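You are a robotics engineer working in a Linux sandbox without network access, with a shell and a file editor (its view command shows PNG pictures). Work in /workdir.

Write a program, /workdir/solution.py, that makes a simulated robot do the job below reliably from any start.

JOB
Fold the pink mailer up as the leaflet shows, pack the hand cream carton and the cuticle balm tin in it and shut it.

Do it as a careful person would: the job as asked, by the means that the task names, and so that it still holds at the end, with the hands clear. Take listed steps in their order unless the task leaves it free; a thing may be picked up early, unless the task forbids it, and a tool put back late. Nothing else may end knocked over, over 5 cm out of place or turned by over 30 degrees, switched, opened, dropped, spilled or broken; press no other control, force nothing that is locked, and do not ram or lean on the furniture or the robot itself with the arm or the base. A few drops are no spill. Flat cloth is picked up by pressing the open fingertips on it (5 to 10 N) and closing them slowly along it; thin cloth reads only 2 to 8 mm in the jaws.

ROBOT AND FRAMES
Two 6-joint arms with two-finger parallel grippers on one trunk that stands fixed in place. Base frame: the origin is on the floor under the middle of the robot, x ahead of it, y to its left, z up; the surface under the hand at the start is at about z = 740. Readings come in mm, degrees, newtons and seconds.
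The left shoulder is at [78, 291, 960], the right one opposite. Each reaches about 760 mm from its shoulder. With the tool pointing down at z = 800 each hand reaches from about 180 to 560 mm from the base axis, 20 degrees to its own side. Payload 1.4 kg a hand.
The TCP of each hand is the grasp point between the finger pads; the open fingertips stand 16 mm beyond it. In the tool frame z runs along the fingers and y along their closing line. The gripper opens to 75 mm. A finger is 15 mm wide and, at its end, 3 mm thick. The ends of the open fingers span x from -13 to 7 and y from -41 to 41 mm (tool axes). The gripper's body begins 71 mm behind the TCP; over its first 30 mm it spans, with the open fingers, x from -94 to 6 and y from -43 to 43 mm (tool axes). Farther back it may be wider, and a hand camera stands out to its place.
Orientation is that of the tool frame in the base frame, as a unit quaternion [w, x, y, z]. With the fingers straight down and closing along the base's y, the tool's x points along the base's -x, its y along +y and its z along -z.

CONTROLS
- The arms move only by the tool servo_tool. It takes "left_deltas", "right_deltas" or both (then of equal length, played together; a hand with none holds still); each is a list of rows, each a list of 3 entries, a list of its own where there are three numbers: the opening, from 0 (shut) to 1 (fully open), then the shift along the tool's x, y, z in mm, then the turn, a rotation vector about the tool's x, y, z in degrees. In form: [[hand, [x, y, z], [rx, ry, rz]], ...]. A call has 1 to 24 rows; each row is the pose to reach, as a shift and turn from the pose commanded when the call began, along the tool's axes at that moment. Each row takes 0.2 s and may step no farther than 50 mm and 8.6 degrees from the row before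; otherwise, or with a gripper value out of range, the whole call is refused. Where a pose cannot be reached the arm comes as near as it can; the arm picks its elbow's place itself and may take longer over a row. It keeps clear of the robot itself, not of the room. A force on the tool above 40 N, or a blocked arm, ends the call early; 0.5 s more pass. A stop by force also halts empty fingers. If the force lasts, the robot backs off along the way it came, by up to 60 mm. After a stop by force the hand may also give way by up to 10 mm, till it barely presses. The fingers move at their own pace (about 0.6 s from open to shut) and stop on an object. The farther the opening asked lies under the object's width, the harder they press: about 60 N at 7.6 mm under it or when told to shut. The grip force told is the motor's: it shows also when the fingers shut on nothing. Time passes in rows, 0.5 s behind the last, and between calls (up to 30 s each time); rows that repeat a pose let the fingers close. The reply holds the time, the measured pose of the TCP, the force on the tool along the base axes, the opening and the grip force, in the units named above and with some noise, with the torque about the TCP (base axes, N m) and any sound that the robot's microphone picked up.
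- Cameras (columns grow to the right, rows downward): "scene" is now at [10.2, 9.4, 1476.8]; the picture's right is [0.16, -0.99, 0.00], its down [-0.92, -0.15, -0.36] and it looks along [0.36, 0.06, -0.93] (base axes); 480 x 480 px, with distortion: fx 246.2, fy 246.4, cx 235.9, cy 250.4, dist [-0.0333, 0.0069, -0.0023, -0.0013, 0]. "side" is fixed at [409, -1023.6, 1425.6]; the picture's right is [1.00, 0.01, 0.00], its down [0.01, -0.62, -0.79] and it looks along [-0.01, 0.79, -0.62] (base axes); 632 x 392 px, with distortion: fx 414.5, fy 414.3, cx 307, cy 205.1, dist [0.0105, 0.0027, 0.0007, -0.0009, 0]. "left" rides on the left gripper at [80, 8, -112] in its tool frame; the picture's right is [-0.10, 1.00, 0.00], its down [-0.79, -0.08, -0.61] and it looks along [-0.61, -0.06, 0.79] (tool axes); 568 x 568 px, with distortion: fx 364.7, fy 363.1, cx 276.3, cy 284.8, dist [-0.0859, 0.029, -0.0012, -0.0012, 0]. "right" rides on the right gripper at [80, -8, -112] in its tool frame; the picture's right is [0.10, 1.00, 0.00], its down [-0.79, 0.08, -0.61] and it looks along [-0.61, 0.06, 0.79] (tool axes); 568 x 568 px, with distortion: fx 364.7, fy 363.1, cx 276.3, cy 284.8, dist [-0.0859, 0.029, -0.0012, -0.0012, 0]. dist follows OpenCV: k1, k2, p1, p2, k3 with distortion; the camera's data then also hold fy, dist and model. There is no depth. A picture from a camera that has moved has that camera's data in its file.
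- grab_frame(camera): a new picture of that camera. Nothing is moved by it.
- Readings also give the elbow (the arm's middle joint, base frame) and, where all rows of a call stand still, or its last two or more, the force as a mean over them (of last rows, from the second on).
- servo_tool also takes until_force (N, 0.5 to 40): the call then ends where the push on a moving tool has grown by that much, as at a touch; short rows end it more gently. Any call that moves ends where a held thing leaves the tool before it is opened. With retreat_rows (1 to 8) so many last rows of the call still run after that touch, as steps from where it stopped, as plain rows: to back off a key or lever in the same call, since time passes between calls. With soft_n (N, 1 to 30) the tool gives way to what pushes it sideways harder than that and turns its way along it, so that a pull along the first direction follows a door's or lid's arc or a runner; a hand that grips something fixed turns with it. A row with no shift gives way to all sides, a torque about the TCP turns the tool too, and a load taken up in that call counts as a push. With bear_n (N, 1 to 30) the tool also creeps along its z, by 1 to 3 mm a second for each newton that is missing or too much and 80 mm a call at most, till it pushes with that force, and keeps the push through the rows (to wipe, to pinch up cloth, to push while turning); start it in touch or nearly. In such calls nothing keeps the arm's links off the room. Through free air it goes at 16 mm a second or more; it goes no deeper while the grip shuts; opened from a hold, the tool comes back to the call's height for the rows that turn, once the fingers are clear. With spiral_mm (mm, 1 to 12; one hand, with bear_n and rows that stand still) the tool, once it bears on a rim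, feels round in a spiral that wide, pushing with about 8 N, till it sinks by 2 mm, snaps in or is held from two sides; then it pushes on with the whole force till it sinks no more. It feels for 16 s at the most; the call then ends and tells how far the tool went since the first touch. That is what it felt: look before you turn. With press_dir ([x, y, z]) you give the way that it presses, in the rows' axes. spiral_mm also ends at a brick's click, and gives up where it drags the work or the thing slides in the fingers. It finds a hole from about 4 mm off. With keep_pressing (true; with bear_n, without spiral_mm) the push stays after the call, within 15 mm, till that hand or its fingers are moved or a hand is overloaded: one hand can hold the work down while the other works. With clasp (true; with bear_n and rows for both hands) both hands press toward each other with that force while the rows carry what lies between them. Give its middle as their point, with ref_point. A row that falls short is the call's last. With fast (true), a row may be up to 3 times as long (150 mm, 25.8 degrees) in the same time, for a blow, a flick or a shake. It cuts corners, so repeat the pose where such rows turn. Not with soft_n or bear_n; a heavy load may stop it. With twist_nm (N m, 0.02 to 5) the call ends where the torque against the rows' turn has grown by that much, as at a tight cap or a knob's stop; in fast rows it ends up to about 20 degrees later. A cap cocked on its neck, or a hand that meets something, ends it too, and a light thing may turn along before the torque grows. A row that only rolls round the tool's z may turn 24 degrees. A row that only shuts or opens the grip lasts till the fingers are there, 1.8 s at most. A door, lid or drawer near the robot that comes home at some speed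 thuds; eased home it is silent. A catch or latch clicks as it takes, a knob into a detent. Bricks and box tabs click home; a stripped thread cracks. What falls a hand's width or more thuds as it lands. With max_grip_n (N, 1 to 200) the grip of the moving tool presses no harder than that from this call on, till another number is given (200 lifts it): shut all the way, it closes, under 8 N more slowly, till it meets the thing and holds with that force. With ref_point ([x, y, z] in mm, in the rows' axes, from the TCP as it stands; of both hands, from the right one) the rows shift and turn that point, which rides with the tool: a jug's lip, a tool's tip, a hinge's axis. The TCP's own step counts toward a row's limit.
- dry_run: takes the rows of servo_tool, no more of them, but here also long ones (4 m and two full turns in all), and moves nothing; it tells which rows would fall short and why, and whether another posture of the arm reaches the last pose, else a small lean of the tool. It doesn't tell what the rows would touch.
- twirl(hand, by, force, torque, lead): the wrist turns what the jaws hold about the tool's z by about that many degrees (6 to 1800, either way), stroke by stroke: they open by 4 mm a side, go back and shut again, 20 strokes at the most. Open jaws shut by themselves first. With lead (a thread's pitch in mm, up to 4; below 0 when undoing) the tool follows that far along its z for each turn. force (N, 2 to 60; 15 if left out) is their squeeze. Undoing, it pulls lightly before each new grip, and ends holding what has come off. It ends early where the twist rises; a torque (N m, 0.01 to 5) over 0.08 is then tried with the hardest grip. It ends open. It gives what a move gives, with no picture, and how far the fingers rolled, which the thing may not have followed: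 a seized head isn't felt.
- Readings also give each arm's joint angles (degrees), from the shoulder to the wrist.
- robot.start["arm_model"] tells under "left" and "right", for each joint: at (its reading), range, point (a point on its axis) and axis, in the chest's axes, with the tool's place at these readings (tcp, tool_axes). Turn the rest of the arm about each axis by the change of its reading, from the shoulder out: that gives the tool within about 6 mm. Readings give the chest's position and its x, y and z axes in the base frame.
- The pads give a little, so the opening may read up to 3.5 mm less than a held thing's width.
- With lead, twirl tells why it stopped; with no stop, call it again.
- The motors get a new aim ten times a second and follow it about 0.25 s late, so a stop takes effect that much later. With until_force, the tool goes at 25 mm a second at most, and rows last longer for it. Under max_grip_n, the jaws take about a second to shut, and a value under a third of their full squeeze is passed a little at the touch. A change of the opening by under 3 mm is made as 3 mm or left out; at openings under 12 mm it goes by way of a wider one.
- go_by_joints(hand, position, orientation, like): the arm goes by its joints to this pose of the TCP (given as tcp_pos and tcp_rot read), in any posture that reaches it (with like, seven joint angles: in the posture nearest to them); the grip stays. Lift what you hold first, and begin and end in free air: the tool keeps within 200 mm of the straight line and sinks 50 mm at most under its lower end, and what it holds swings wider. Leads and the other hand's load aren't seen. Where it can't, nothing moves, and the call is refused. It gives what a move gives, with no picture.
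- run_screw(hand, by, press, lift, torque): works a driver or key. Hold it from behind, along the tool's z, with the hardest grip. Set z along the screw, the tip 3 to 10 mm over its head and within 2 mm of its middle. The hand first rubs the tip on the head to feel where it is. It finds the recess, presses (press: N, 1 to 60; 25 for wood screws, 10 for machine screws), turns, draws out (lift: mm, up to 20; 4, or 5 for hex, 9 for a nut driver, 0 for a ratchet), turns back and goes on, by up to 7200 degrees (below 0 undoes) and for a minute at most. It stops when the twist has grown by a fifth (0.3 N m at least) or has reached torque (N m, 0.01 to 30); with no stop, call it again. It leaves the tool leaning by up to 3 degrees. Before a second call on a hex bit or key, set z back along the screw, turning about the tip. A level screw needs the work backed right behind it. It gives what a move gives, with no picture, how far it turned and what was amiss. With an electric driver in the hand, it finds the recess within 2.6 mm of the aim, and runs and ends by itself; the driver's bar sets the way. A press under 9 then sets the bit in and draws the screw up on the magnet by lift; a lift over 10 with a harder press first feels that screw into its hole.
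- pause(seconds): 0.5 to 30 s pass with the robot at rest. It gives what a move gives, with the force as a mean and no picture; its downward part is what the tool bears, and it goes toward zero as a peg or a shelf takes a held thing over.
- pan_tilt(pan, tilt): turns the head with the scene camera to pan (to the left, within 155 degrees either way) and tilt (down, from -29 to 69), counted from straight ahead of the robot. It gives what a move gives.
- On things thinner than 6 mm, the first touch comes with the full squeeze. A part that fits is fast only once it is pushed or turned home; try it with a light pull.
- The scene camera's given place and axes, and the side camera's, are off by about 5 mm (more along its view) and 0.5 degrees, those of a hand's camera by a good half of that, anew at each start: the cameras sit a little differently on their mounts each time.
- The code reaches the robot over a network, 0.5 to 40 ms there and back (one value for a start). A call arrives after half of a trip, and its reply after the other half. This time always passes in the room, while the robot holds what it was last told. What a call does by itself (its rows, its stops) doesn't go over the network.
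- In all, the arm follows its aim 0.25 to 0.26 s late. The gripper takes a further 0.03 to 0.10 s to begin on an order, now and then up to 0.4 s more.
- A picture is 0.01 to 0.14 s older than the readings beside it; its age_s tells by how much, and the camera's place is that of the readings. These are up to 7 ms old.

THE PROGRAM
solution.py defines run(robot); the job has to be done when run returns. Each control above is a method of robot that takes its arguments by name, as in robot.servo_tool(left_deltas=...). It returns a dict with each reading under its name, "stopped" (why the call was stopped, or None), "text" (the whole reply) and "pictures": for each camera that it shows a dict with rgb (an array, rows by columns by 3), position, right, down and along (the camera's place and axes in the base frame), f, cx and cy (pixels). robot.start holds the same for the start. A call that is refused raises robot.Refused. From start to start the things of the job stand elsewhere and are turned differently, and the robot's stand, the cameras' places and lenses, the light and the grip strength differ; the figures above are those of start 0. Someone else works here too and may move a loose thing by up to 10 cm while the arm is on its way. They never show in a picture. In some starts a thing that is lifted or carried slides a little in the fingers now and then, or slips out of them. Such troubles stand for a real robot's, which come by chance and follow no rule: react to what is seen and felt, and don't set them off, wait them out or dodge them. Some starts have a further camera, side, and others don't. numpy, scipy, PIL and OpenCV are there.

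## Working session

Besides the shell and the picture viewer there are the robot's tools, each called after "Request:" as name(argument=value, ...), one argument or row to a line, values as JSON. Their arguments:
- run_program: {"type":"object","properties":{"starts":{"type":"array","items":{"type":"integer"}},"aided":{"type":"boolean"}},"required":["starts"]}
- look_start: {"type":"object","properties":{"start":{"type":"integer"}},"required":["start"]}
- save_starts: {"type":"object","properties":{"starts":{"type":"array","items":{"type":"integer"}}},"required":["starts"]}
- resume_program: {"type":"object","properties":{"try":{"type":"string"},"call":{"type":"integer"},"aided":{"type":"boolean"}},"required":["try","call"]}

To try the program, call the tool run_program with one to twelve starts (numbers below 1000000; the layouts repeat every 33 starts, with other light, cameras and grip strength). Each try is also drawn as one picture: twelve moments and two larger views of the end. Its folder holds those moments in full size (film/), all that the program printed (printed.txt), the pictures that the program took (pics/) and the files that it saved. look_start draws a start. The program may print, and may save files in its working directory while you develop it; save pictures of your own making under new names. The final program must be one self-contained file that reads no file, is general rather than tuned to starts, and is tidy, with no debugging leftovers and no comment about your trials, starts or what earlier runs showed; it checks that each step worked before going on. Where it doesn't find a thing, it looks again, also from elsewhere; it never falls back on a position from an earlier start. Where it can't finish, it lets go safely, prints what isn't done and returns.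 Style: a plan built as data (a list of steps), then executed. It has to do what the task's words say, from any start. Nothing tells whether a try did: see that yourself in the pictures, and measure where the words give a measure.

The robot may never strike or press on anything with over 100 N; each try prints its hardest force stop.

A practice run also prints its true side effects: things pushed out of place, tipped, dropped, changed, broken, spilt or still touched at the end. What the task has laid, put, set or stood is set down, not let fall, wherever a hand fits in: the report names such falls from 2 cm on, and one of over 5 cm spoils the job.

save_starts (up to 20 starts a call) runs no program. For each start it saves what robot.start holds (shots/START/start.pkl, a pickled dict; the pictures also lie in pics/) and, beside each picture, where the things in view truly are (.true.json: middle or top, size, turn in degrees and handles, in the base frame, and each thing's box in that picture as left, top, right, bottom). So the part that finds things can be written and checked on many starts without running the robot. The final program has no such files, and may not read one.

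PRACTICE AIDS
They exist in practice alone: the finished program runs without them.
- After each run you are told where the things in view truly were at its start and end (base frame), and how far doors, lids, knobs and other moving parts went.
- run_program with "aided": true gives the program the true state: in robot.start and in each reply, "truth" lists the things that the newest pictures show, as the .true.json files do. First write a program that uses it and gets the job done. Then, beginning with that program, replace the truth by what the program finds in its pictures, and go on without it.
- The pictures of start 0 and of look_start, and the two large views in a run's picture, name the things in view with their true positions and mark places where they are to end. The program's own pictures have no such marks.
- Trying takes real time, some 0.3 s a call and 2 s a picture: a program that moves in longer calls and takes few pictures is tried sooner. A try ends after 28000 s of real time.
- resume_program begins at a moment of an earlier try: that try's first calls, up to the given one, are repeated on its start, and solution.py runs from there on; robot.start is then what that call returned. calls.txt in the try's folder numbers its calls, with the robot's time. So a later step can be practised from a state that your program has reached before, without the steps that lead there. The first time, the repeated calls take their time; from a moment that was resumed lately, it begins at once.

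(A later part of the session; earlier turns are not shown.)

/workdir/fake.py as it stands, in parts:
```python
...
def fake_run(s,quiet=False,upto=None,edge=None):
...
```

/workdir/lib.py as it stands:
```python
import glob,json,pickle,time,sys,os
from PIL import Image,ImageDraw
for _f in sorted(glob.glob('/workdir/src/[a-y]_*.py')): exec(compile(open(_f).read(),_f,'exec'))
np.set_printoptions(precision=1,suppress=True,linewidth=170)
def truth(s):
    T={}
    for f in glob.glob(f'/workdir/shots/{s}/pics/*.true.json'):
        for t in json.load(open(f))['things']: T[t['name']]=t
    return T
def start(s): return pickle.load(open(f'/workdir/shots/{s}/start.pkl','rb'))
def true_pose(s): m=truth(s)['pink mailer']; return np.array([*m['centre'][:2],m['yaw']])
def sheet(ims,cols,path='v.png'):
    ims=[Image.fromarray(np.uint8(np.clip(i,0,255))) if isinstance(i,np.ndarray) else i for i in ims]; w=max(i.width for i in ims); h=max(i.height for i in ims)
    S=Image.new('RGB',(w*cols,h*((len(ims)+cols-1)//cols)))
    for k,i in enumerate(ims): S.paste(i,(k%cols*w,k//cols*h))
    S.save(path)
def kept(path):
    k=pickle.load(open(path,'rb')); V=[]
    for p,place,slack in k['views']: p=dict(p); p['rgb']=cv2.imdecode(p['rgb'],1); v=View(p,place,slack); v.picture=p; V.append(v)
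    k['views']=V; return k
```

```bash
        return Way(crease.point(0, -behind, z) + across(tool, crease.ray(0)) * gap / 2, tool, width, push, rows)

    def rolled(angle, width, push=None, rows=1):
        return way(7, 3, angle, span + 7 * cos(angle), width, push, rows)

    wide = min(75, span + 12.5)
    bot.move({hand: [way(9, 7, -2, wide, wide)]})
    bot.settle(hand)
    bot.move({hand: [way(9, 2, -2, wide, wide), Way(push=-14 * UP)]})
    job.expect({name: 18})
    bot.move({hand: [way(8, 2, -2, span + 8, 0, rows=3), way(7, 2, -2, span + 7, 0, -20 * UP, 2)]
              + [rolled(angle, 0) for angle in (10, .6 * roll, roll)]}, step=18, grip=18)
    bot.move({hand: [rolled(roll, 75, rows=3), Way(push=NO_PUSH), way(-3, 50, roll / 2, span + 7, 75),
                     Way(crease.point(0, 50, 120), crease.leaning(2, max(back, 8)))]})


def lift_front(job):
    lift_flap(job, job.lead, 'front', (-35 * SIDE[job.lead], -WALL), 62.5)


def lift_tuck(job):
    lift_flap(job, OTHER[job.lead], 'tuck', (-20 * SIDE[job.lead], TUCK), 56)


def raise_walls(job, over=144):
    """Fold the front and the back wall well past upright and hold them there, as the card springs back."""
    bot, lead, other = job.bot, job.lead, OTHER[job.lead]
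    front = Crease(job.box, (0, -WALL), (0, -1))
    spot, tool = front.point(-5, -88, CARD), front.leaning(-30, 12)
    bot.move({lead: [bot.via(lead, front.point(0, 95, 100), front.leaning(35, 5))],
              other: [bot.via(other, front.point(0, -130, 100), tool)]})
    job.refine(other)
    front = Crease(job.box, (0, -WALL), (0, -1))
    bot.move({lead: [Way(front.point(0, 95, 50), front.leaning(50, 5), 0), Way(front.point(0, 75, 5))],
              other: press(spot, tool, 12)})
    job.expect({'front': 83})
    bot.move({lead: [Way(front.point(0, 56, 5))]
              + [front.under(a, 48 - max(0, a - 90) / 9, 3 + a / 60, front.leaning(50 + a / 8, 5))
                 for a in np.linspace(20, over, 7)] + [Way(push=-10 * UP)]}, step=20)
    back = Crease(job.box, (0, WALL), (0, 1))
    if job.angle('back') < 35:
        swing_lid_up(job, other, back)
    else:
        bot.move({other: let_up(bot, other, 20)})
    bot.move({other: [Way(back.point(0, 130, 40), back.leaning(58, 3))]}, step=25)
    job.expect({'back': 80})
    bot.move({other: [Way(back.point(0, 60, 20))]
              + [back.under(a, 46, 2 + a / 30, back.leaning(58 - max(0, a - 60) / 6, 5))
                 for a in np.linspace(45, over, 6)] + [back.under(over, 46, 10)]}, step=20)
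    bot.wait(9)
    bot.move({hand: [crease.under(a, 46) for a in np.linspace(130, 62, 4)] + [Way(crease.point(0, 110, 70))]
              for hand, crease in ((lead, front), (other, back))}, step=20)


def swing_lid_up(job, hand, back):
    """Raise the lid by its tuck flap, so far that a finger will get behind the back wall."""
    def tip(t):
        return back.origin + 63 * back.ray(t) + LID * back.ray(1.65 * t) + 42 * back.ray(1.8 * t + 17)

    bot = job.bot
    bot.move({hand: let_up(bot, hand, 60) + [Way(back.point(0, 258, 70), back.leaning(30, 3)),
                                             Way(back.point(0, 258, 45), back.leaning(52, 3)), Way(back.point(0, 240, 6))]})
    job.expect({'back': 50})
    bot.move({hand: [Way(back.point(0, 220, 6))] + [Way(tip(t)) for t in np.linspace(4, 76, 8)]}, step=20)
    bot.wait(6)
    bot.move({hand: [Way(tip(55) + back.vector(0, 20, 20)), Way(tip(40) + back.vector(0, 40, 10)),
                     Way(back.point(0, 200, 120))]}, step=25)


E
cat > src/i_tray.py <<'E'
# ======================================================================================================== the tray

# How the tool leans out to the side, and swings towards the front, as an ear or a wing goes round: angle, lean, swing.
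EAR_LEAN = {'front': [(0, 40, 55), (50, 45, 40), (100, 55, 20), (160, 55, 15)],
            'back': [(0, 58, 0), (50, 55, 10), (100, 45, 35), (160, 35, 60)]}
WING_LEAN = [(0, 50, 14), (50, 50, 18), (100, 48, 32), (160, 46, 48)]


def facing_pose(job):
    """The box before the robot with its front wall towards it."""
    return np.array([job.depth + 10, 0, job.state[2] + wrap(270 - job.state[2])])


def plan_carry(job, goal):
    """The hand, and its poses on the front wall, that take the box farthest towards the goal."""
    now, wall, plans = job.state[:3], job.angle('front'), []
    for hand, k, u in product(HANDS, (1, -1), (-45, 45)):
        arm, q, ways = job.bot.arm[hand], None, []
        for t in np.linspace(0, 1, 13):
            box = frame_at(now + (goal - now) * t)
            tip, tool = box.point(u, -WALL - 44 * cos(wall), 2 + 44 * sin(wall)), box.tool([0, cos(wall), -sin(wall)], [k, 0, 0])
            q = arm.solve(tip, tool, q)
            if q is None or abs(q[5]) > 110 or q[3] > 84 or arm.outward(tip) @ box.vector(0, 1, 0) < -.2:
                break
            ways.append(Way(tip, tool))
        plans.append((len(ways) - (abs(q[5]) / 200 if len(ways) == 13 else 0), hand, ways))
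    _, hand, ways = max(plans, key=lambda plan: plan[0])
    if len(ways) < 2:
        raise Trouble('no hand can take the front wall along')
    return hand, ways


def carry_box(job):
    """Slide and turn the box by its front wall."""
    bot, goal = job.bot, facing_pose(job)
    hand, ways = plan_carry(job, goal)
    job.park([OTHER[hand]])
    tip, tool = ways[0][:2]
    bot.move({hand: [bot.via(hand, tip - 100 * tool[:, 2] - job.box.vector(0, 40, 0), tool, 45),
                     bot.via(hand, tip - 60 * tool[:, 2], tool), Way(tip - 30 * tool[:, 2], tool), ways[0],
                     Way(width=0, rows=4)]}, grip=25)
    job.state[:3] += (goal - job.state[:3]) * (len(ways) - 1) / 12
    bot.move({hand: ways[1:]}, step=15)
    tip, tool = ways[-1][:2]
    bot.move({hand: [Way(width=45, rows=2), Way(tip - 45 * tool[:, 2]),
                     bot.via(hand, tip - 100 * tool[:, 2] - job.box.vector(0, 40, 0), tool)]})


def lift_side(job, hand):
    lift_flap(job, hand, f'{hand} inner', (SIDE[hand] * RIDGE, -5), 60, back=24)


def slanting(box, k, lean, swing):
    """The tool leaning out to side k, swung towards the front."""
    return box.tool([-k * sin(lean) * cos(swing), sin(lean) * sin(swing), -cos(lean)], [-k * sin(swing), -cos(swing), 0])


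def hold_floor(job, hand):
    """Pin the box down by its floor."""
    bot, k, tool = job.bot, SIDE[hand], job.box.tool([-.24 * SIDE[hand], .3, -1], [0, -1, 0])
    bot.move({hand: [bot.via(hand, job.box.point(k * 53, -55, 110), tool)]})
    job.refine(hand)
    bot.move({hand: [Way(job.box.point(k * 45, -46, 85), tool, 0, rows=3), Way(job.box.point(k * 38, -36, 60))]
              + press(job.box.point(k * 28, -22, CARD), tool, 12)})


def let_go(job, hand):
    job.bot.move({hand: let_up(job.bot, hand, 60) + [Way(job.box.point(SIDE[hand] * 70, -75, 130))]})


class Swing:
    """An ear or a wing as it turns about a point of its crease."""

    def __init__(self, job, hand, name, at, leans):
        panel = panel_frames(job.state)[PANELS[name].parent]
        self.arm, self.box, self.k, self.leans = job.bot.arm[hand], job.box, SIDE[hand], np.transpose(leans)
        self.hinge, self.out, self.inside = panel.point(*at, CARD / 2), panel.vector(self.k, 0, 0), panel.vector(0, 0, 1)

    def ray(self, angle):
        return self.out * cos(angle) + self.inside * sin(angle)

    def behind(self, angle, radius, push=0, up=0):
        """The shut fingertips behind the flap when it stands at that angle."""
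        tip = self.hinge + radius * self.ray(angle) - 5 * self.ray(angle + 90) + up * UP
        lean, swing = (np.interp(angle, self.leans[0], column) for column in self.leans[1:])
        return Way(tip, self.arm.eased(tip, slanting(self.box, self.k, lean, swing)), 0, push * self.ray(angle + 90))

    def round(self, radius, over):
        return [self.behind(angle, radius, 1.25 + angle / 85) for angle in (25, 50, 75, 100, 120, 140, over)]

    def back(self, radius):
        return [self.behind(angle, radius) for angle in (135, 110, 85)] + [self.behind(55, radius + 12)]


def fold_ears(job, hand):
    """Fold one side's ears in, well past square, and hold them there."""
    bot, k = job.bot, SIDE[hand]
    hold_floor(job, OTHER[hand])
    for wall, v in (('front', -WALL - 17), ('back', WALL + 17)):
        name = f'{hand} {wall} ear'
        if job.angle(name) < EAR_IN:
            ear = Swing(job, hand, name, (k * 90, v), EAR_LEAN[wall])
            bot.move({hand: [ear.behind(-10, 90, up=90)._replace(free=True), ear.behind(-15, 80), ear.behind(-15, 42)]})
            job.expect({name: 92, wall: 76})
            bot.move({hand: [ear.behind(0, 38, 1)] + ear.round(38, 156)}, step=20)
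            bot.wait(8)
            bot.move({hand: ear.back(38) + [ear.behind(35, 70, up=60)]}, step=20)
    bot.move({hand: [job.lookout(hand)]})
    let_go(job, OTHER[hand])


def nudge_walls(job, hand):
    """Push the front and the back wall upright again, as folding the ears has leaned them out."""
    bot, k = job.bot, SIDE[hand]
    hold_floor(job, OTHER[hand])
    box = job.box
    job.expect({'front': 84, 'back': 82})
    bot.move({hand: [bot.via(hand, box.point(k * 150, -110, 110), box.tool([-k * .55, .36, -1], [0, -1, 0]), 0),
                     Way(box.point(k * 65, -115, 60)), Way(box.point(k * 65, -100, 48)),
                     Way(box.point(k * 65, -72, 50), push=box.vector(0, 2, 0), rows=4), Way(rows=2),
                     Way(box.point(k * 65, -95, 50), push=NO_PUSH), Way(box.point(k * 170, -100, 110)),
                     Way(box.point(k * 190, 30, 70), slanting(box, k, 66, 6)),
                     Way(box.point(k * 170, 105, 50)), Way(box.point(k * 75, 105, 38)),
                     Way(box.point(k * 75, 64, 38), push=box.vector(0, -2, 0), rows=5), Way(rows=2),
                     Way(box.point(k * 75, 85, 38), push=NO_PUSH), Way(box.point(k * 170, 85, 50)),
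                     Way(box.point(k * 220, 0, 90)), job.lookout(hand)]}, step=25)
    let_go(job, OTHER[hand])


def roll_side(job, hand):
    """Raise a side wall, roll its inner wall over the ears and work its tabs into their slots."""
    bot, k = job.bot, SIDE[hand]
    hold_floor(job, OTHER[hand])
    side = Crease(job.box, (k * SIDE_WALL, 25), (k, 0))

    def way(outer, inner, lean, width, push, back):
        """The inner fingertip on the inner wall, with the two walls at these angles to the table."""
        tool, inward = side.leaning(lean, back), side.ray(inner + 90)
        tip = side.point(0, 0, CARD / 2) + 63 * side.ray(outer) + 48 * side.ray(inner) - 4 * inward
        return Way(tip + across(tool, side.ray(0)) * width / 2, tool, width, push * inward)

    bot.move({hand: [bot.via(hand, side.point(20, 160, 70), side.leaning(50, 10), 0),
                     Way(side.point(0, 145, 10), side.leaning(50, 10), rows=3)]})
    bot.settle(hand)
    job.expect({f'{hand} outer': 90, f'{hand} top': 84, f'{hand} inner': 96})
    bot.move({hand: [Way(side.point(0, 116, 10)), way(5, 30, 50, 0, 1, 10), way(25, 50, 45, 0, 2, 15),
                     way(45, 70, 35, 30, 2, 22), way(65, 90, 30, 62, 2, 30), way(88, 115, 25, 62, 2, 35),
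                     way(92, 135, 20, 62, 3, 38), way(92, 155, 14, 62, 3, 42), way(92, 172, 8, 62, 3, 45)]}, step=20)
    bot.move({hand: [way(92, a, (225 - a) / 7, 5 - 53 * cos(a), 3, 45) for a in (190, 208, 225)]}, step=15)
    seat_tabs(bot, hand, side)
    bot.move({hand: [Way(push=NO_PUSH), Way(width=50, rows=3), Way(side.point(40, 0, 100)), job.lookout(hand)]})
    let_go(job, OTHER[hand])


def seat_tabs(bot, hand, side):
    """Bear on the double wall's ridge with the palm, and squeeze it by turns till the tabs click home."""
    tool, clicks = side.leaning(0, 50), bot.clicks

    def palm(force):
        return np.r_[-force * UP, np.cross(tool @ [.006, 0, -.087], -force * UP)]

    bot.move({hand: [Way(side.point(-17, -7, 30), tool, 26, NO_PUSH, 4), Way(width=18, rows=3)]}, grip=20)
    bot.settle(hand)
    bot.move({hand: [Way(side.point(-17, -6, 19), rows=3), Way(side.point(-17, -5, 16), push=palm(22)), Way(rows=2)]})
    for stroke in 5 * ([Way(width=0, push=palm(22)), Way(rows=6)], [Way(width=13), Way(push=palm(26)), Way(rows=5)]):
        bot.move({hand: stroke}, grip=25)
        if bot.clicks > clicks:
            break


E
cat > src/j_pack.py <<'E'
# ========================================================================================================= packing

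def tilted(direction, tilt):
    """The tool with its jaws across that direction and its tip leading along it."""
    return tool_axes(heading(direction) * sin(tilt) - UP * cos(tilt), -heading(direction))


def can_stand(arm, point, tool):
    """Whether the hand can come down on that point, and go up from it."""
    return all(q is not None and q[3] < 85 and abs(q[5]) < 112
               for q in (arm.solve(point + z * UP, tool) for z in (7, 45)))


def hand_for(pose):
    return 'left' if pose[1] > 0 else 'right'


def grasps(job, thing, tilts):
    """The directions and tilts at which the nearer hand can take the thing."""
    pose = job.things[thing.name]
    arm, point = job.bot.arm[hand_for(pose)], frame_at(pose).origin
    outward = bearing(arm.outward(point))
    directions = (pose[2], pose[2] + 180) if thing is CARTON else outward + np.array([0, -45, 45, -90, 90])
    return ((direction, tilt) for tilt in tilts for direction in sorted(directions, key=lambda d: abs(wrap(d - outward)))
            if can_stand(arm, point, tilted(direction, tilt)))


def from_work(job, points):
    """How far points lie from the way of the blank's middle, or from the box."""
    first = job.box.point(*MIDDLE) if job.angle('back') < 30 else job.box.origin
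    way = np.linspace(first[:2], [job.depth, 0], 12)
    return np.linalg.norm(np.asarray(points)[..., None, :2] - way, axis=-1).min(-1)


def packed(job, thing):
    """Whether the thing lies in the box, clear of where the wings and the tuck flap go."""
    if thing.name not in job.things:
        return False
    frame = frame_at(job.things[thing.name])
    u, v, _ = np.transpose([job.box.local(frame.point(*corner, 0)) for corner in thing.outline])
    return job.angle('left top') > 60 and np.abs(u).max() < 78 and v.min() > -50 and v.max() < 58


def ready(job, thing):
    """Whether the thing lies out of the way, where it can be taken as the box needs it."""
    return thing.name in job.things and (packed(job, thing) or (
        from_work(job, job.things[thing.name]) > 325 and any(grasps(job, thing, [PACK_TILT]))))


def sight_thing(job, hand, thing, tool):
    """Hover over the thing and take its pose from the hand's camera."""
    pose = job.things.pop(thing.name)
    point = frame_at(pose).origin
    job.bot.move({hand: [job.bot.via(hand, point + 130 * UP, tool, 75), Way(point + 45 * UP, tool)]})
    pose, score = search_thing(job.view(hand), job.bench, thing, pose, 120)
    if score < .4:
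        raise Trouble(f'the {thing.name} is not where it was seen')
    job.things[thing.name] = pose
    if length(pose[:2] - point[:2]) > 20:
        raise Trouble(f'the {thing.name} has been moved')
    return pose


def pick(job, thing, direction, tilt):
    """Take the thing by its sides; gives the hand and the fingertips' height over the thing's underside."""
    bot, hand = job.bot, hand_for(job.things[thing.name])
    pose = sight_thing(job, hand, thing, tilted(direction, tilt))
    if thing is CARTON:
        direction += wrap(2 * (pose[2] - direction)) / 2
    point, tool = frame_at(pose).origin, tilted(direction, tilt)
    for z in (28, 7):
        bot.move({hand: [Way(point + z * UP, tool, min(75, thing.width + 26), rows=2)]})
        bot.settle(hand)
    bot.move({hand: [Way(width=0, rows=6)]}, grip=25)
    if not 15 < bot.opening(hand) < thing.width + 4:
        raise Trouble(f'the grip missed the {thing.name}')
    del job.things[thing.name]
    bot.carrying = True
    return hand, bot.tip(hand)[0][2] - TABLE


def set_down(job, hand, thing, point, direction, spare):
    """Lower the thing till it stands, with the fingertips at that point, and let it go."""
    bot = job.bot
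    bot.move({hand: [Way(point + 12 * UP)]}, step=20)
    bot.settle(hand)
    bot.move({hand: [Way(point, push=-2 * UP, rows=3), Way()]})
    bot.carrying = False
    bot.move({hand: [Way(width=thing.width + spare, push=NO_PUSH, rows=3), Way(point + 32 * UP)]}, step=25)
    job.things[thing.name] = np.r_[point[:2], direction]


def waiting_place(job, thing, tilt):
    """A bare spot out of the way, and a direction, in which the thing can be set down and taken again."""
    hand = hand_for(job.things[thing.name])
    arm, points = job.bot.arm[hand], map_points()[::5, ::5].reshape(-1, 3)
    others = [pose[:2] for name, pose in job.things.items() if name != thing.name] + [np.zeros(2)]
    points = points[(job.bench.room(points) > 65) & (job.bench.gap(points) > 130) & (from_work(job, points) > 360)
                    & (np.linalg.norm(points[:, None, :2] - others, axis=2).min(1) > 140)]
    for point in sorted(points, key=lambda p: length(p[:2] - [390, -SIDE[hand] * 400]))[:30]:
        for direction in bearing(arm.outward(point)) + np.array([0, -45, 45, -90, 90]):
            if all(can_stand(arm, point, tilted(direction, t)) for t in (tilt, PACK_TILT)):
                return point, direction
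    raise Trouble(f'there is no place for the {thing.name}')


def pull_nearer(job, thing):
    """Draw a thing that cannot be gripped where it lies towards the arm, under a fingertip on its near end."""
    bot, hand = job.bot, hand_for(job.things[thing.name])
    arm, point = bot.arm[hand], frame_at(job.things[thing.name]).origin
    tool = arm.eased(point + 45 * UP, arm.radial(point))
    frame = frame_at(sight_thing(job, hand, thing, tool))
    point = min((frame.point(x * (thing is CARTON), 0, thing.height) for x in (-25, 25)), key=arm.reach)
    step = 130 * unit(np.array([400, -SIDE[hand] * 430, point[2]]) - point)
    bot.move({hand: press(point, tool, 5) + [Way(push=2.5 * unit(step) - 5 * UP), Way(point + step)]}, step=12)
    bot.move({hand: [Way(bot.tip(hand)[0], push=NO_PUSH), bot.via(hand, point + step + 100 * UP, tool)]})


def put_aside(job, thing):
    """Move the thing out of the mailer's way, to where it can be taken later."""
    if thing.name not in job.things:
        return seek_things(job)
    grasp = next(grasps(job, thing, (20, 35, 5, 45, -10, -25)), None)
    if grasp is None:
        pull_nearer(job, thing)
        return seek_things(job)
    point, direction = waiting_place(job, thing, grasp[1])
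    hand, z = pick(job, thing, *grasp)
    bot, tool = job.bot, tilted(direction, grasp[1])
    bot.move({hand: [Way(bot.aim[hand][0] + 15 * UP), Way(point + (z + 15) * UP, tool, free=True)]}, step=20)
    set_down(job, hand, thing, point + z * UP, direction, 20)
    bot.move({hand: [bot.via(hand, point + 130 * UP, tool)]})


def seek_things(job):
    job.park()
    job.find_things([job.view('scene')])


def pack(job, thing):
    """Take the thing over the wall and set it on the box's floor."""
    bot, box = job.bot, job.box
    hand, z = pick(job, thing, *next(grasps(job, thing, [PACK_TILT])))
    k, (tip, tool), along = SIDE[hand], bot.aim[hand], job.state[2] + 90
    bot.move({hand: [Way(tip + 35 * UP), Way(box.point(k * 175, -60, z + 90), tilted(along, PACK_TILT), free=True),
                     Way(box.point(thing.u, -35, z + 82)), Way(box.point(thing.u, 2, z + 75))]})
    bot.settle(hand)
    set_down(job, hand, thing, box.point(thing.u, 2, z + CARD), along, 8)
    bot.move({hand: [Way(box.point(thing.u, -45, 115))]}, step=25)
    pose, score = search_thing(job.view(hand), job.bench, thing, job.things.pop(thing.name), 40, CARD)
    if score > .3:
        job.things[thing.name] = pose


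E
cat > src/k_lid.py <<'E'
# ========================================================================================================= the lid

def hold_thing(job, hand):
    """Pin the box down by the packed thing that lies nearer to the hand."""
    bot, k = job.bot, SIDE[hand]
    thing = max((CARTON, TIN), key=lambda thing: k * job.box.local(frame_at(job.things[thing.name]).origin)[0])
    u, v, _ = job.box.local(frame_at(job.things[thing.name]).origin)
    tool = job.box.tool([-k * .08, .85, -1], [0, -1, 0])
    bot.move({hand: [bot.via(hand, job.box.point(u + k * 20, -80, 120), tool)]})
    job.refine(hand)
    box, z = job.box, CARD + thing.height
    bot.move({hand: [Way(box.point(u, -65, 105), tool, 0, rows=3), Way(box.point(u, v - 17, z + 35))]
              + press(box.point(u, v + 2, z + 5), tool, 20)[1:]})


def fold_wing(job, hand):
    """Break a wing's crease in a pinch, which spares the lid's; then push it well past square and hold it there."""
    bot, name = job.bot, f'{hand} wing'
    hold_thing(job, OTHER[hand])
    wing = Swing(job, hand, name, (SIDE[hand] * 82, TUCK - LID + 50), WING_LEAN)

    def pinch(angle, radius, width, rows=1):
        tip, out = wing.hinge + radius * wing.ray(angle) + (4 + max(0, radius - 25) * .6) * UP, wing.ray(max(angle, 12))
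        return Way(tip, bot.arm[hand].eased(tip, tool_axes(-out - UP, out)), width, rows=rows)

    first = job.angle(name)
    job.expect({name: 95})
    if first < 20:
        bot.move({hand: [pinch(12, 110, 45)._replace(free=True), pinch(5, 70, 45), pinch(0, 22, 45),
                         pinch(5, 22, 0, 4)]}, grip=25)
        bot.move({hand: [pinch(angle, 22, 0) for angle in (25, 45, 62)] + [Way(rows=3)]}, step=20)
        bot.move({hand: [Way(width=50, rows=3), pinch(45, 90, 50)]})
    bot.move({hand: [wing.behind(20, 100)._replace(free=True), wing.behind(-5, 75), wing.behind(0, 46)]})
    bot.move({hand: wing.round(42, 160)}, step=20)
    bot.wait(8)
    bot.move({hand: wing.back(42) + [wing.behind(45, 100), job.lookout(hand)]}, step=20)
    bot.move({OTHER[hand]: let_up(bot, OTHER[hand], 110)})


def hold_ridge(job, hand):
    """Pin the box down by the ridge of a side wall, outside the lid's way."""
    bot, k, tool = job.bot, SIDE[hand], job.box.tool([-.6 * SIDE[hand], .3, -1], [0, -1, 0])
    bot.move({hand: [bot.via(hand, job.box.point(k * 125, -32, 120), tool)]})
    job.refine(hand)
    bot.move({hand: [Way(job.box.point(k * 100, -14, 88), tool, 0, rows=3)]})
    bot.settle(hand)
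    bot.move({hand: press(job.box.point(k * 91, -10, 67), tool, 20)[1:]})


def on_tuck(job, lid, tuck, u, along, off=0):
    """A point `off` outside the tuck flap's middle plane, `along` from its crease; and the flap's inward normal."""
    flap = panel_frames(changed(job.state, {'lid': lid, 'tuck': tuck}))['tuck']
    return flap.point(u, TUCK + along, CARD / 2 - off), flap.vector(0, 0, 1)


def over_lid(job, hand, back, side):
    """The tool with its jaws fore and aft, leaning back towards the robot and out to the hand's side."""
    k = SIDE[hand]
    return job.box.tool([-k * sin(side), cos(side) * sin(back), -cos(side) * cos(back)], [k, 0, 0])


def fold_tuck(job, hand):
    """Bend the tuck flap forwards in a pinch, then push it past square with the outer finger and hold it there."""
    bot, u, lid, first = job.bot, SIDE[hand] * 10, job.angle('lid'), job.angle('tuck')
    hold_ridge(job, OTHER[hand])

    def pinch(angle, along, width, rows=1):
        tool = over_lid(job, hand, lid + angle, np.interp(lid + angle, [16, 60], [40, 25]))
        return Way(on_tuck(job, lid, angle, u, along)[0], tool, width, rows=rows)

    def bear(lid, angle, back, side, width, moments):
        """The outer fingertip on the flap, with these moments (N mm) about the lid's crease and the flap's."""
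        tip, *turned = (on_tuck(job, lid + a, angle + b, u, 36, 2)[0] for a, b in ((0, 0), (1, 0), (0, 1)))
        tool, push = over_lid(job, hand, back, side), np.linalg.lstsq(np.degrees(turned - tip), moments, rcond=1e-3)[0]
        return Way(tip - across(tool, job.box.vector(0, cos(back), sin(back))) * (width / 2 + 1.5), tool, width, push)

    start = pinch(first + 10, 100, 60)
    bot.move({hand: [bot.via(hand, start.tip + job.box.vector(9 * u, -80, -10), start.tool, 60), start,
                     pinch(first + 5, 70, 60), pinch(first, 32, 60), pinch(first, 32, 0, 5)]}, grip=25)
    job.expect({'tuck': 68, 'lid': lid})
    bot.move({hand: [pinch(angle, 32, 0) for angle in np.linspace(first, 80, 5)[1:]] + [Way(rows=10)]}, step=20)
    bot.move({hand: [bear(lid, 84, 78, 25, 12, (100, 150)), bear(lid, 90, 72, 22, 24, (100, 180))]}, step=10)
    bot.move({hand: [bear(lid + 2, 100, 60, 15, 36, (100, 200)), bear(lid + 5, 113, 50, 15, 36, (120, 240))]}, step=15)
    bot.wait(5)
    tip = bot.aim[hand][0]
    bot.move({hand: [Way(tip + job.box.vector(0, -5, 25), push=NO_PUSH), Way(tip + job.box.vector(0, -30, 50)),
                     Way(tip + job.box.vector(3 * u, -30, 100)), job.lookout(hand)]})
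    bot.move({OTHER[hand]: let_up(bot, OTHER[hand], 70)})


def shut_lid(job, hand):
    """Draw the lid down with the back finger while the front finger steers the tuck flap in, and press it home."""
    bot, k, lid, tuck = job.bot, SIDE[hand], job.angle('lid'), job.angle('tuck')
    hold_ridge(job, OTHER[hand])

    def hook(angle, back, moment=0, width=72, off=2, up=0):
        """The back finger on the lid, just behind the tuck flap's crease."""
        apex, inward = on_tuck(job, angle, 0, -k * 20, 0, off)
        slope = max(angle, back)
        tip = apex + job.box.vector(0, 21 * sin(slope) - width / 2 * cos(back), up - 21 * cos(slope) - width / 2 * sin(back))
        return Way(tip, over_lid(job, hand, back, 25), width, inward * moment / (LID - 21))

    def vee(angle, flap, along, lid_moment, flap_moment):
        """The back finger on the lid and the front finger on the tuck flap."""
        (top, down), (face, inward) = on_tuck(job, angle, 0, -k * 20, -22, 2), on_tuck(job, angle, flap, -k * 20, along, 2)
        u, on_face = job.box.vector(1, 0, 0), flap_moment / along
        on_top = max(0, lid_moment - on_face * (along + LID * cos(flap))) / (LID - 22)
        tool = tool_axes(np.cross(unit(top - face), u) * cos(15) - k * u * sin(15), k * u)
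        return Way((top + face) / 2, tool, length(top - face), on_top * down + on_face * inward)

    above = hook(lid, 20, off=14, up=65)
    bot.move({hand: [bot.via(hand, above.tip + job.box.vector(k * 90, -70, 0), above.tool, 72),
                     bot.via(hand, above.tip, above.tool), hook(lid, 14, off=10)]})
    bot.settle(hand)
    job.expect({'lid': 90, 'tuck': 90})
    bot.move({hand: [hook(*row) for row in ((8, 14, 350), (20, 12, 450), (33, 8, 350, 66), (45, 2, 250, 60))
                     if row[0] > lid] + [hook(55, -2, 200, 58)]}, step=15)
    bot.move({hand: [vee(55, tuck + 12, 38, 200, 110), vee(55, 98, 35, 200, 160), vee(56, 112, 33, 200, 190), Way(rows=3),
                     vee(64, 112, 32, 210, 190), vee(73, 110, 31, 230, 190), Way(rows=2), vee(74, 100, 20, 230, 100),
                     hook(74, 16, 230, 36), hook(74, 12, 230, 62), hook(82, 14, 300, 62), hook(91, 16, 800, 62)]}, step=15)
    bot.wait(8)
    bot.move({hand: [hook(90, 16, 0, 62), hook(90, 16, 0, 62, up=70)]})
    bot.move({OTHER[hand]: let_up(bot, OTHER[hand], 70)})
    bot.wait(5)


E
cat > src/y_plan.py <<'E'
# ============================================================================================================ plan

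# A step is tried till it is done, at most `tries` times; before each try, the steps that it needs are seen to.
Step = namedtuple('Step', 'name action argument done tries needs', defaults=((),))
EAR_IN, PACK_TILT = 70, 35


def at_least(least):
    return lambda job: all(job.angle(name) >= angle for name, angle in least.items())


def side_locked(job, hand):
    return job.angle(f'{hand} outer') > 80 and job.angle(f'{hand} top') + job.angle(f'{hand} inner') > 165


def build_plan():
    aside = tuple(f'put the {thing.name} aside' for thing in (CARTON, TIN))
    sideways, facing = (*aside, 'lay the blank sideways'), (*aside, 'turn the box to face the robot')
    plan = [Step('find the blank and calibrate', Job.calibrate, (), lambda job: job.bench is not None, 3)]
    plan += [Step(name, put_aside, (thing,), partial(ready, thing=thing), 12) for name, thing in zip(aside, (CARTON, TIN))]
    plan += [
        Step(sideways[-1], drag_blank, (), lambda job: off_pose(job, sideways_pose(job)) < 1, 10, aside),
        Step('lift the front wall', lift_front, (), at_least({'front': 11}), 5, sideways),
        Step('lift the tuck flap', lift_tuck, (), at_least({'tuck': 11}), 5, aside),
        Step('raise the front and the back wall', raise_walls, (), at_least({'front': 72, 'back': 72}), 4, aside),
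        Step(facing[-1], carry_box, (), lambda job: off_pose(job, facing_pose(job)) < 1 + (job.angle('left inner') > 8), 10, aside)]
    plan += [Step(f'lift the {hand} side', lift_side, (hand,), at_least({f'{hand} inner': 11}), 5, facing) for hand in HANDS]
    plan += [Step(f'fold the {hand} ears in', fold_ears, (hand,),
                  at_least({f'{hand} front ear': EAR_IN, f'{hand} back ear': EAR_IN}), 4, facing) for hand in HANDS]
    plan += [Step('set the walls upright', nudge_walls, ('left',),
                  lambda job: min(job.angle('front'), job.angle('back')) > 84 - 8 * job.tries['set the walls upright'], 3, facing)]
    plan += [Step(f'roll the {hand} side in', roll_side, (hand,), partial(side_locked, hand=hand), 4,
                  (*facing, f'fold the {hand} ears in')) for hand in HANDS]
    plan += [Step(f'pack the {thing.name}', pack, (thing,), partial(packed, thing=thing), 6, facing) for thing in (CARTON, TIN)]
    plan += [Step(f'fold the {hand} wing', fold_wing, (hand,), at_least({f'{hand} wing': 86}), 4, facing) for hand in HANDS]
    plan += [Step('fold the tuck flap', fold_tuck, ('left',), at_least({'tuck': 56}), 4, facing),
             Step('shut the lid', shut_lid, ('left',), at_least({'lid': 84}), 4)]
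    return plan


PLAN = build_plan()


def back_off(job):
    """Let go and draw the hands back out of the work."""
    bot = job.bot
    bot.carrying = False
    for hand in HANDS:
        tip, tool = bot.tip(hand)
        width = min(75, bot.opening(hand) + 15) if bot.opening(hand) > 1.5 else 0
        ways = [Way(tip, tool, width, NO_PUSH, 3), Way(tip - 50 * tool[:, 2]),
                bot.via(hand, tip - 50 * tool[:, 2] + 80 * UP, tool)]
        for way in ways if tip[2] < TABLE + 185 else []:
            with suppress(Trouble):
                bot.move({hand: [way]}, step=20)


def attempt(job, step):
    job.tries[step.name] += 1
    try:
        step.action(job, *step.argument)
    except Trouble as trouble:
        print(f'{step.name}: {trouble}')
        back_off(job)
    if job.bench is not None:
        job.look()


def achieve(job, step):
    while not step.done(job):
        if job.tries[step.name] >= step.tries:
            raise Trouble(f'could not {step.name}')
        for need in (other for other in PLAN if other.name in step.needs):
            achieve(job, need)
        attempt(job, step)


def run(robot):
    job, undone = Job(robot), list(PLAN)
    try:
        while undone:
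            achieve(job, undone[0])
            undone.pop(0)
    except Trouble as trouble:
        print(f'Stopped: {trouble}. Not done: {"; ".join(step.name for step in undone)}.')
        back_off(job)
    with suppress(Trouble):
        job.park()
E
sed -i 's/^from collections import Counter, namedtuple/from collections import Counter, namedtuple\nfrom contextlib import suppress\nfrom functools import partial\nfrom itertools import product/' src/a_geometry.py
sed -i 's/^def packed(p):/def zipped(p):/; s/(packed(v.picture)/(zipped(v.picture)/' src/z_dev.py
cat > fake.py <<'E'
# python3 fake.py START [first-step substring] : kinematic run of the whole plan
exec(open('/workdir/lib.py').read()); exec(open('/workdir/fk.py').read())
def fake_run(s,quiet=False,upto=None,edge=None):
    r=Fake(s); job=Job(r); T=truth(s); job.state=np.r_[true_pose(s),np.zeros(16)]
    pic=start(s)['pictures']['scene']; job.bench=b=Bench(View(pic,read_camera(pic),SCENE_SLACK),job.state); job.depth=edge or max(390,b.edge+100); job.lead='left' if 80<job.state[2]%360<260 else 'right'
    P=map_points(); Y=T['pink mailer']['centre'][1]; b.room_map=np.float32(np.clip(np.minimum(P[...,0]-b.edge,620-abs(P[...,1])),0,None))
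    job.things={t.name:np.r_[T[t.name]['centre'][:2],T[t.name]['yaw']] for t in (CARTON,TIN)}; job.park()
    job.interpret=job.refine=job.view=job.find_things=lambda *a:None; globals()['search_thing']=lambda v,b,t,p,*a:(p,1)
    op=job.bot.opening; job.bot.opening=lambda h:30; seen=[job.state.copy()]; r.state=lambda:seen[0] if not quiet else None
    def pull(job,thing): pull0(job,thing); p=job.things[thing.name]; p[:2]+=110*unit([400,430*np.sign(p[1])]-p[:2]); p[2]+=.5*wrap(-2*p[2])/2
    globals()['pull_nearer']=pull; done=[]
    def att(job,step):
        r.tag=step.name; t=r.t; job.tries[step.name]+=1; done.append(step.name.split()[0]+step.name.split()[2][0]); seen[0]=job.state.copy()
        try: step.action(job,*step.argument); seen[0]=job.state.copy(); r.tag+=' (look)'; job.look()
        except Trouble as e: print(s,'TROUBLE',step.name,e,traceback.extract_tb(e.__traceback__)[1].lineno); job.bot.restart()
        if not quiet: print(f'{step.name} {r.t-t:.0f}s',job.state[:3])
        r.report('#' if quiet else '')
    globals()['attempt']=att
    try:
        for st in PLAN[1:upto]: achieve(job,st)
    except Trouble as e: print(s,e)
    print(s,*done,round(r.t),r.n)
import traceback; pull0=pull_nearer
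if __name__=='__main__': fake_run(int(sys.argv[1]),len(sys.argv)>2)
E
time python3 fake.py 32 q 2>&1 | cut -c1-250
```

```text
  ~~ fold the right ears in ## r plate 0
  ~~ fold the left wing ## r plate 0
  ~~ fold the right wing ## l plate 0
32 puth putc layb liftf liftt raisef turnb turnb liftl liftr foldl foldr setw rolll rollr packh packc foldl foldr foldt shutl 709 318
real	0m16.169s
user	0m16.157s
sys	0m0.083s
```

```bash
cd /workdir; python3 fake.py 32 2>&1 | cut -c1-260 | grep '~~'
```

```text
  ~~ lay the blank sideways l finger/table -13 finger/LBE -1 finger/LO -1 finger/LT -1
  ~~ lay the blank sideways r finger/table -5 finger/RBE -1 finger/back -1
  ~~ lift the front wall r finger/floor -1 finger/table -47 finger/front -1 bar/table -20 bar/floor -3 bar/back 4
  ~~ lift the tuck flap l finger/table -43 finger/tuck -1 finger/lid -1 bar/lid -3 bar/table -15 bar/back -1
  ~~ raise the front and the back wall l finger/table -33 finger/back -1 finger/lid -1 bar/table 0 bar/back -0 bar/lid -3
  ~~ raise the front and the back wall r finger/front -1 bar/front -3 rail/front 2 finger/table -17 bar/table -8 rail/table -11 bar/RFE 3
  ~~ turn the box to face the robot r cam/tuck -1
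  ~~ lift the left side l bar/LFE -3 finger/table -42 finger/LO -1 finger/LT -1 finger/LI -1 rail/LFE -1 finger/LFE -1 rail/front -1 bar/LO -0 stalk/front 3 stalk/LFE 3 bar/table -16 bar/floor -3 bar/front 2 finger/floor -1
  ~~ lift the right side r bar/RFE -3 finger/table -42 finger/RO -1 finger/RT -1 finger/RI -1 rail/RFE -1 finger/RFE -1 rail/front -1 bar/RO -0 stalk/front 3 stalk/RFE 4 bar/table -16 bar/floor -3 bar/front 2 finger/floor -1
  ~~ fold the left ears in r finger/front -1 bar/front -3 rail/front -1 rail/RFE -1 finger/table -14 finger/floor -1 bar/RFE -2
  ~~ fold the left ears in l finger/LFE -1 bar/LFE -3 finger/front -1 finger/LBE -0 bar/LW -3 rail/LW -1 finger/back -0
  ~~ fold the right ears in l rail/LFE -1 bar/front 1 bar/LBE -2 rail/front 1 finger/table -14 finger/floor -1 bar/LFE -3 finger/front -0 finger/LFE -1 rail/LBE 3 cyl/LFE 1
  ~~ fold the right ears in ## r plate 0
  ~~ fold the right ears in r bar/RFE -3 finger/front -0 finger/RFE -1 bar/RW -1
  ~~ set the walls upright r rail/RFE -1 bar/front 1 bar/RBE -2 rail/front 1 finger/table -14 finger/floor -1 bar/RFE -3 finger/front -0 finger/RFE -1 rail/RBE 3 cyl/RFE 1
  ~~ set the walls upright l bar/LW -2 rail/LW -1 finger/LW -1 finger/back -1 finger/LBE -1
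  ~~ roll the left side in r rail/RFE 2 finger/front -1 bar/front -3 bar/RBE -2 rail/front -1 finger/table -14 finger/floor -1 bar/RFE -3 finger/RFE -1 cyl/RFE 3
  ~~ roll the left side in l rail/LFE -1 finger/table -54 finger/floor -1 finger/LBE -1 finger/LO -1 rail/front -1 cam/table -15 finger/LFE -1 bar/floor -0 bar/front -1 bar/LFE -3 cyl/front -3 cyl/LFE -1 bar/table -22 bar/LBE -0 bar/LO -2 finger/LT -0 finger/L
  ~~ roll the right side in l rail/LT 1 rail/LFE 2 rail/LO 3 rail/LI -1 finger/front -1 bar/front -3 bar/LBE -2 bar/LT -0 bar/LI -3 rail/front -1 finger/table -14 finger/floor -1 finger/LI -1 bar/LFE -3 bar/LO -1 finger/LFE -1 finger/LO -1 cyl/LFE 3 cyl/LO 3 c
  ~~ roll the right side in r rail/RFE -1 finger/table -54 finger/floor -1 finger/RBE -1 finger/RO -1 rail/front -1 cam/table -15 finger/RFE -1 bar/floor -0 bar/front -1 bar/RFE -3 cyl/front -3 cyl/RFE -1 bar/table -22 bar/RBE -0 bar/RO -2 finger/RT -0 finger/
  ~~ pack the hand cream carton l rail/front 1 rail/LT 2 rail/LI 2
  ~~ pack the cuticle balm tin r rail/front 1
  ~~ fold the left wing r finger/front -1 bar/front -3 finger/table -30 finger/floor -1 bar/RFE -3 bar/RT -3 bar/RI -2 rail/front 0 finger/RFE -1 finger/RO -1 finger/RI -1 bar/RO -3 rail/RFE 2 rail/RO 3 rail/RT -0 rail/RI 1 cyl/front 3
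  ~~ fold the left wing ## r plate 0
  ~~ fold the left wing l finger/LW -1 finger/lid -1
  ~~ fold the right wing l rail/LW 0 finger/front -1 bar/front -3 bar/LW -0 bar/LT -3 bar/LI -2 finger/table -27 finger/LFE -1 finger/LI -1 bar/LFE -3 bar/LO -3 rail/front -0 finger/floor -1 finger/LO -1 rail/LFE 4 rail/LO 2 rail/LT -0 rail/LI -0
  ~~ fold the right wing ## l plate 0
  ~~ fold the right wing r finger/RW -1 finger/lid -1
  ~~ fold the tuck flap l finger/tuck -1
  ~~ shut the lid l rail/tuck 3 finger/lid -1 finger/tuck -1 bar/tuck -1
```

```bash
cd /workdir; cat > /tmp/t.py <<'E'
__name__='x'; exec(open('/workdir/fake.py').read())
for s in range(int(sys.argv[1]),33,2): fake_run(s,True,8)
E
(python3 /tmp/t.py 0 > /tmp/a0 2>&1 &  python3 /tmp/t.py 1 > /tmp/a1 2>&1; wait); cat /tmp/a0 /tmp/a1 | sed 's/liftf liftt raisef/../; s/pink mailer//' | cut -c1-150
```

```text
0 puth putc layb .. turnb turnb 198 93
2 TROUBLE lay the blank sideways the right hand cannot reach [ 242. -104.  737.] 103
  ~~ lay the blank sideways ## r plate 0
  ~~ lift the front wall ## wrists 130 cyl/housing -24 forearm/housing -18 housing/housing -20
2 putc layb .. turnb turnb 169 69
4 TROUBLE lay the blank sideways the left hand cannot reach [259. 169. 743.] 100
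4 TROUBLE lay the blank sideways the left hand cannot reach [259. 169. 743.] 100
4 TROUBLE lay the blank sideways the left hand cannot reach [259. 169. 743.] 100
4 TROUBLE lay the blank sideways the left hand cannot reach [259. 169. 743.] 100
4 TROUBLE lay the blank sideways the left hand cannot reach [259. 169. 743.] 100
4 TROUBLE lay the blank sideways the left hand cannot reach [259. 169. 743.] 100
4 TROUBLE lay the blank sideways the left hand cannot reach [259. 169. 743.] 100
4 TROUBLE lay the blank sideways the left hand cannot reach [259. 169. 743.] 100
4 TROUBLE lay the blank sideways the left hand cannot reach [259. 169. 743.] 100
4 TROUBLE lay the blank sideways the left hand cannot reach [259. 169. 743.] 100
4 could not lay the blank sideways
4 puth putc layb layb layb layb layb layb layb layb layb layb 64 55
6 puth putc layb .. turnb turnb 195 93
8 putc layb .. puth turnb turnb 192 92
10 puth putc layb .. turnb turnb 194 92
12 TROUBLE lay the blank sideways the left hand cannot reach [244. 138. 738.] 103
  ~~ lay the blank sideways ## l plate 0
  ~~ lift the front wall ## forearm/housing 4 housing/housing 2
12 puth putc layb .. turnb turnb 196 91
  ~~ lay the blank sideways ## l plate 0
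14 puth putc layb .. turnb turnb 197 93
16 puth layb .. turnb turnb 167 70
18 puth putc layb .. turnb turnb 197 93
20 puth putc layb .. turnb turnb 193 92
22 TROUBLE lay the blank sideways the left hand cannot reach [249. 100. 737.] 103
  ~~ lift the front wall ## wrists 128
22 putc layb .. turnb turnb 164 68
24 puth putc layb layb .. turnb turnb 209 97
26 putc layb layb .. turnb turnb 184 76
28 puth layb layb .. putc turnb turnb 200 80
30 TROUBLE lay the blank sideways the left hand cannot reach [247. 158. 738.] 103
30 puth putc layb .. turnb turnb 194 91
32 puth putc layb .. turnb turnb 197 93
1 could not lay the blank sideways
1 puth layb layb layb layb layb layb layb layb layb layb 135 63
3 TROUBLE lay the blank sideways the right hand cannot reach [ 260. -170.  738.] 103
3 puth putc layb .. turnb turnb 190 91
5 puth putc layb .. turnb turnb 195 92
7 puth putc layb layb .. turnb turnb 208 96
9 puth putc layb .. turnb turnb 202 94
11 TROUBLE lay the blank sideways the left hand cannot reach [236.  93. 737.] 103
  ~~ lay the blank sideways ## l plate 0
  ~~ lift the front wall ## wrists 129
11 puth layb .. putc turnb turnb 196 92
13 TROUBLE lay the blank sideways the left hand cannot reach [235. 140. 738.] 103
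13 puth putc layb .. turnb turnb 200 92
15 puth putc layb .. turnb turnb 198 93
17 TROUBLE lay the blank sideways the right hand cannot reach [242. -76. 743.] 100
17 TROUBLE lay the blank sideways the right hand cannot reach [242. -76. 743.] 100
17 TROUBLE lay the blank sideways the right hand cannot reach [242. -76. 743.] 100
17 TROUBLE lay the blank sideways the right hand cannot reach [242. -76. 743.] 100
17 TROUBLE lay the blank sideways the right hand cannot reach [242. -76. 743.] 100
17 TROUBLE lay the blank sideways the right hand cannot reach [242. -76. 743.] 100
17 TROUBLE lay the blank sideways the right hand cannot reach [242. -76. 743.] 100
17 TROUBLE lay the blank sideways the right hand cannot reach [242. -76. 743.] 100
17 TROUBLE lay the blank sideways the right hand cannot reach [242. -76. 743.] 100
17 TROUBLE lay the blank sideways the right hand cannot reach [242. -76. 743.] 100
17 could not lay the blank sideways
17 putc layb layb layb layb layb layb layb layb layb layb 37 33
19 TROUBLE lay the blank sideways the left hand cannot reach [242.  17. 730.] 103
19 puth layb .. turnb turnb 169 69
21 puth putc layb .. turnb turnb 201 93
23 puth putc layb layb .. turnb turnb 207 97
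  ~~ lay the blank sideways ## r plate 0
25 putc layb .. turnb turnb 169 71
27 puth puth layb layb .. turnb turnb 199 79
29 puth puth putc layb .. turnb turnb 218 98
31 puth putc layb .. turnb turnb 198 93
```

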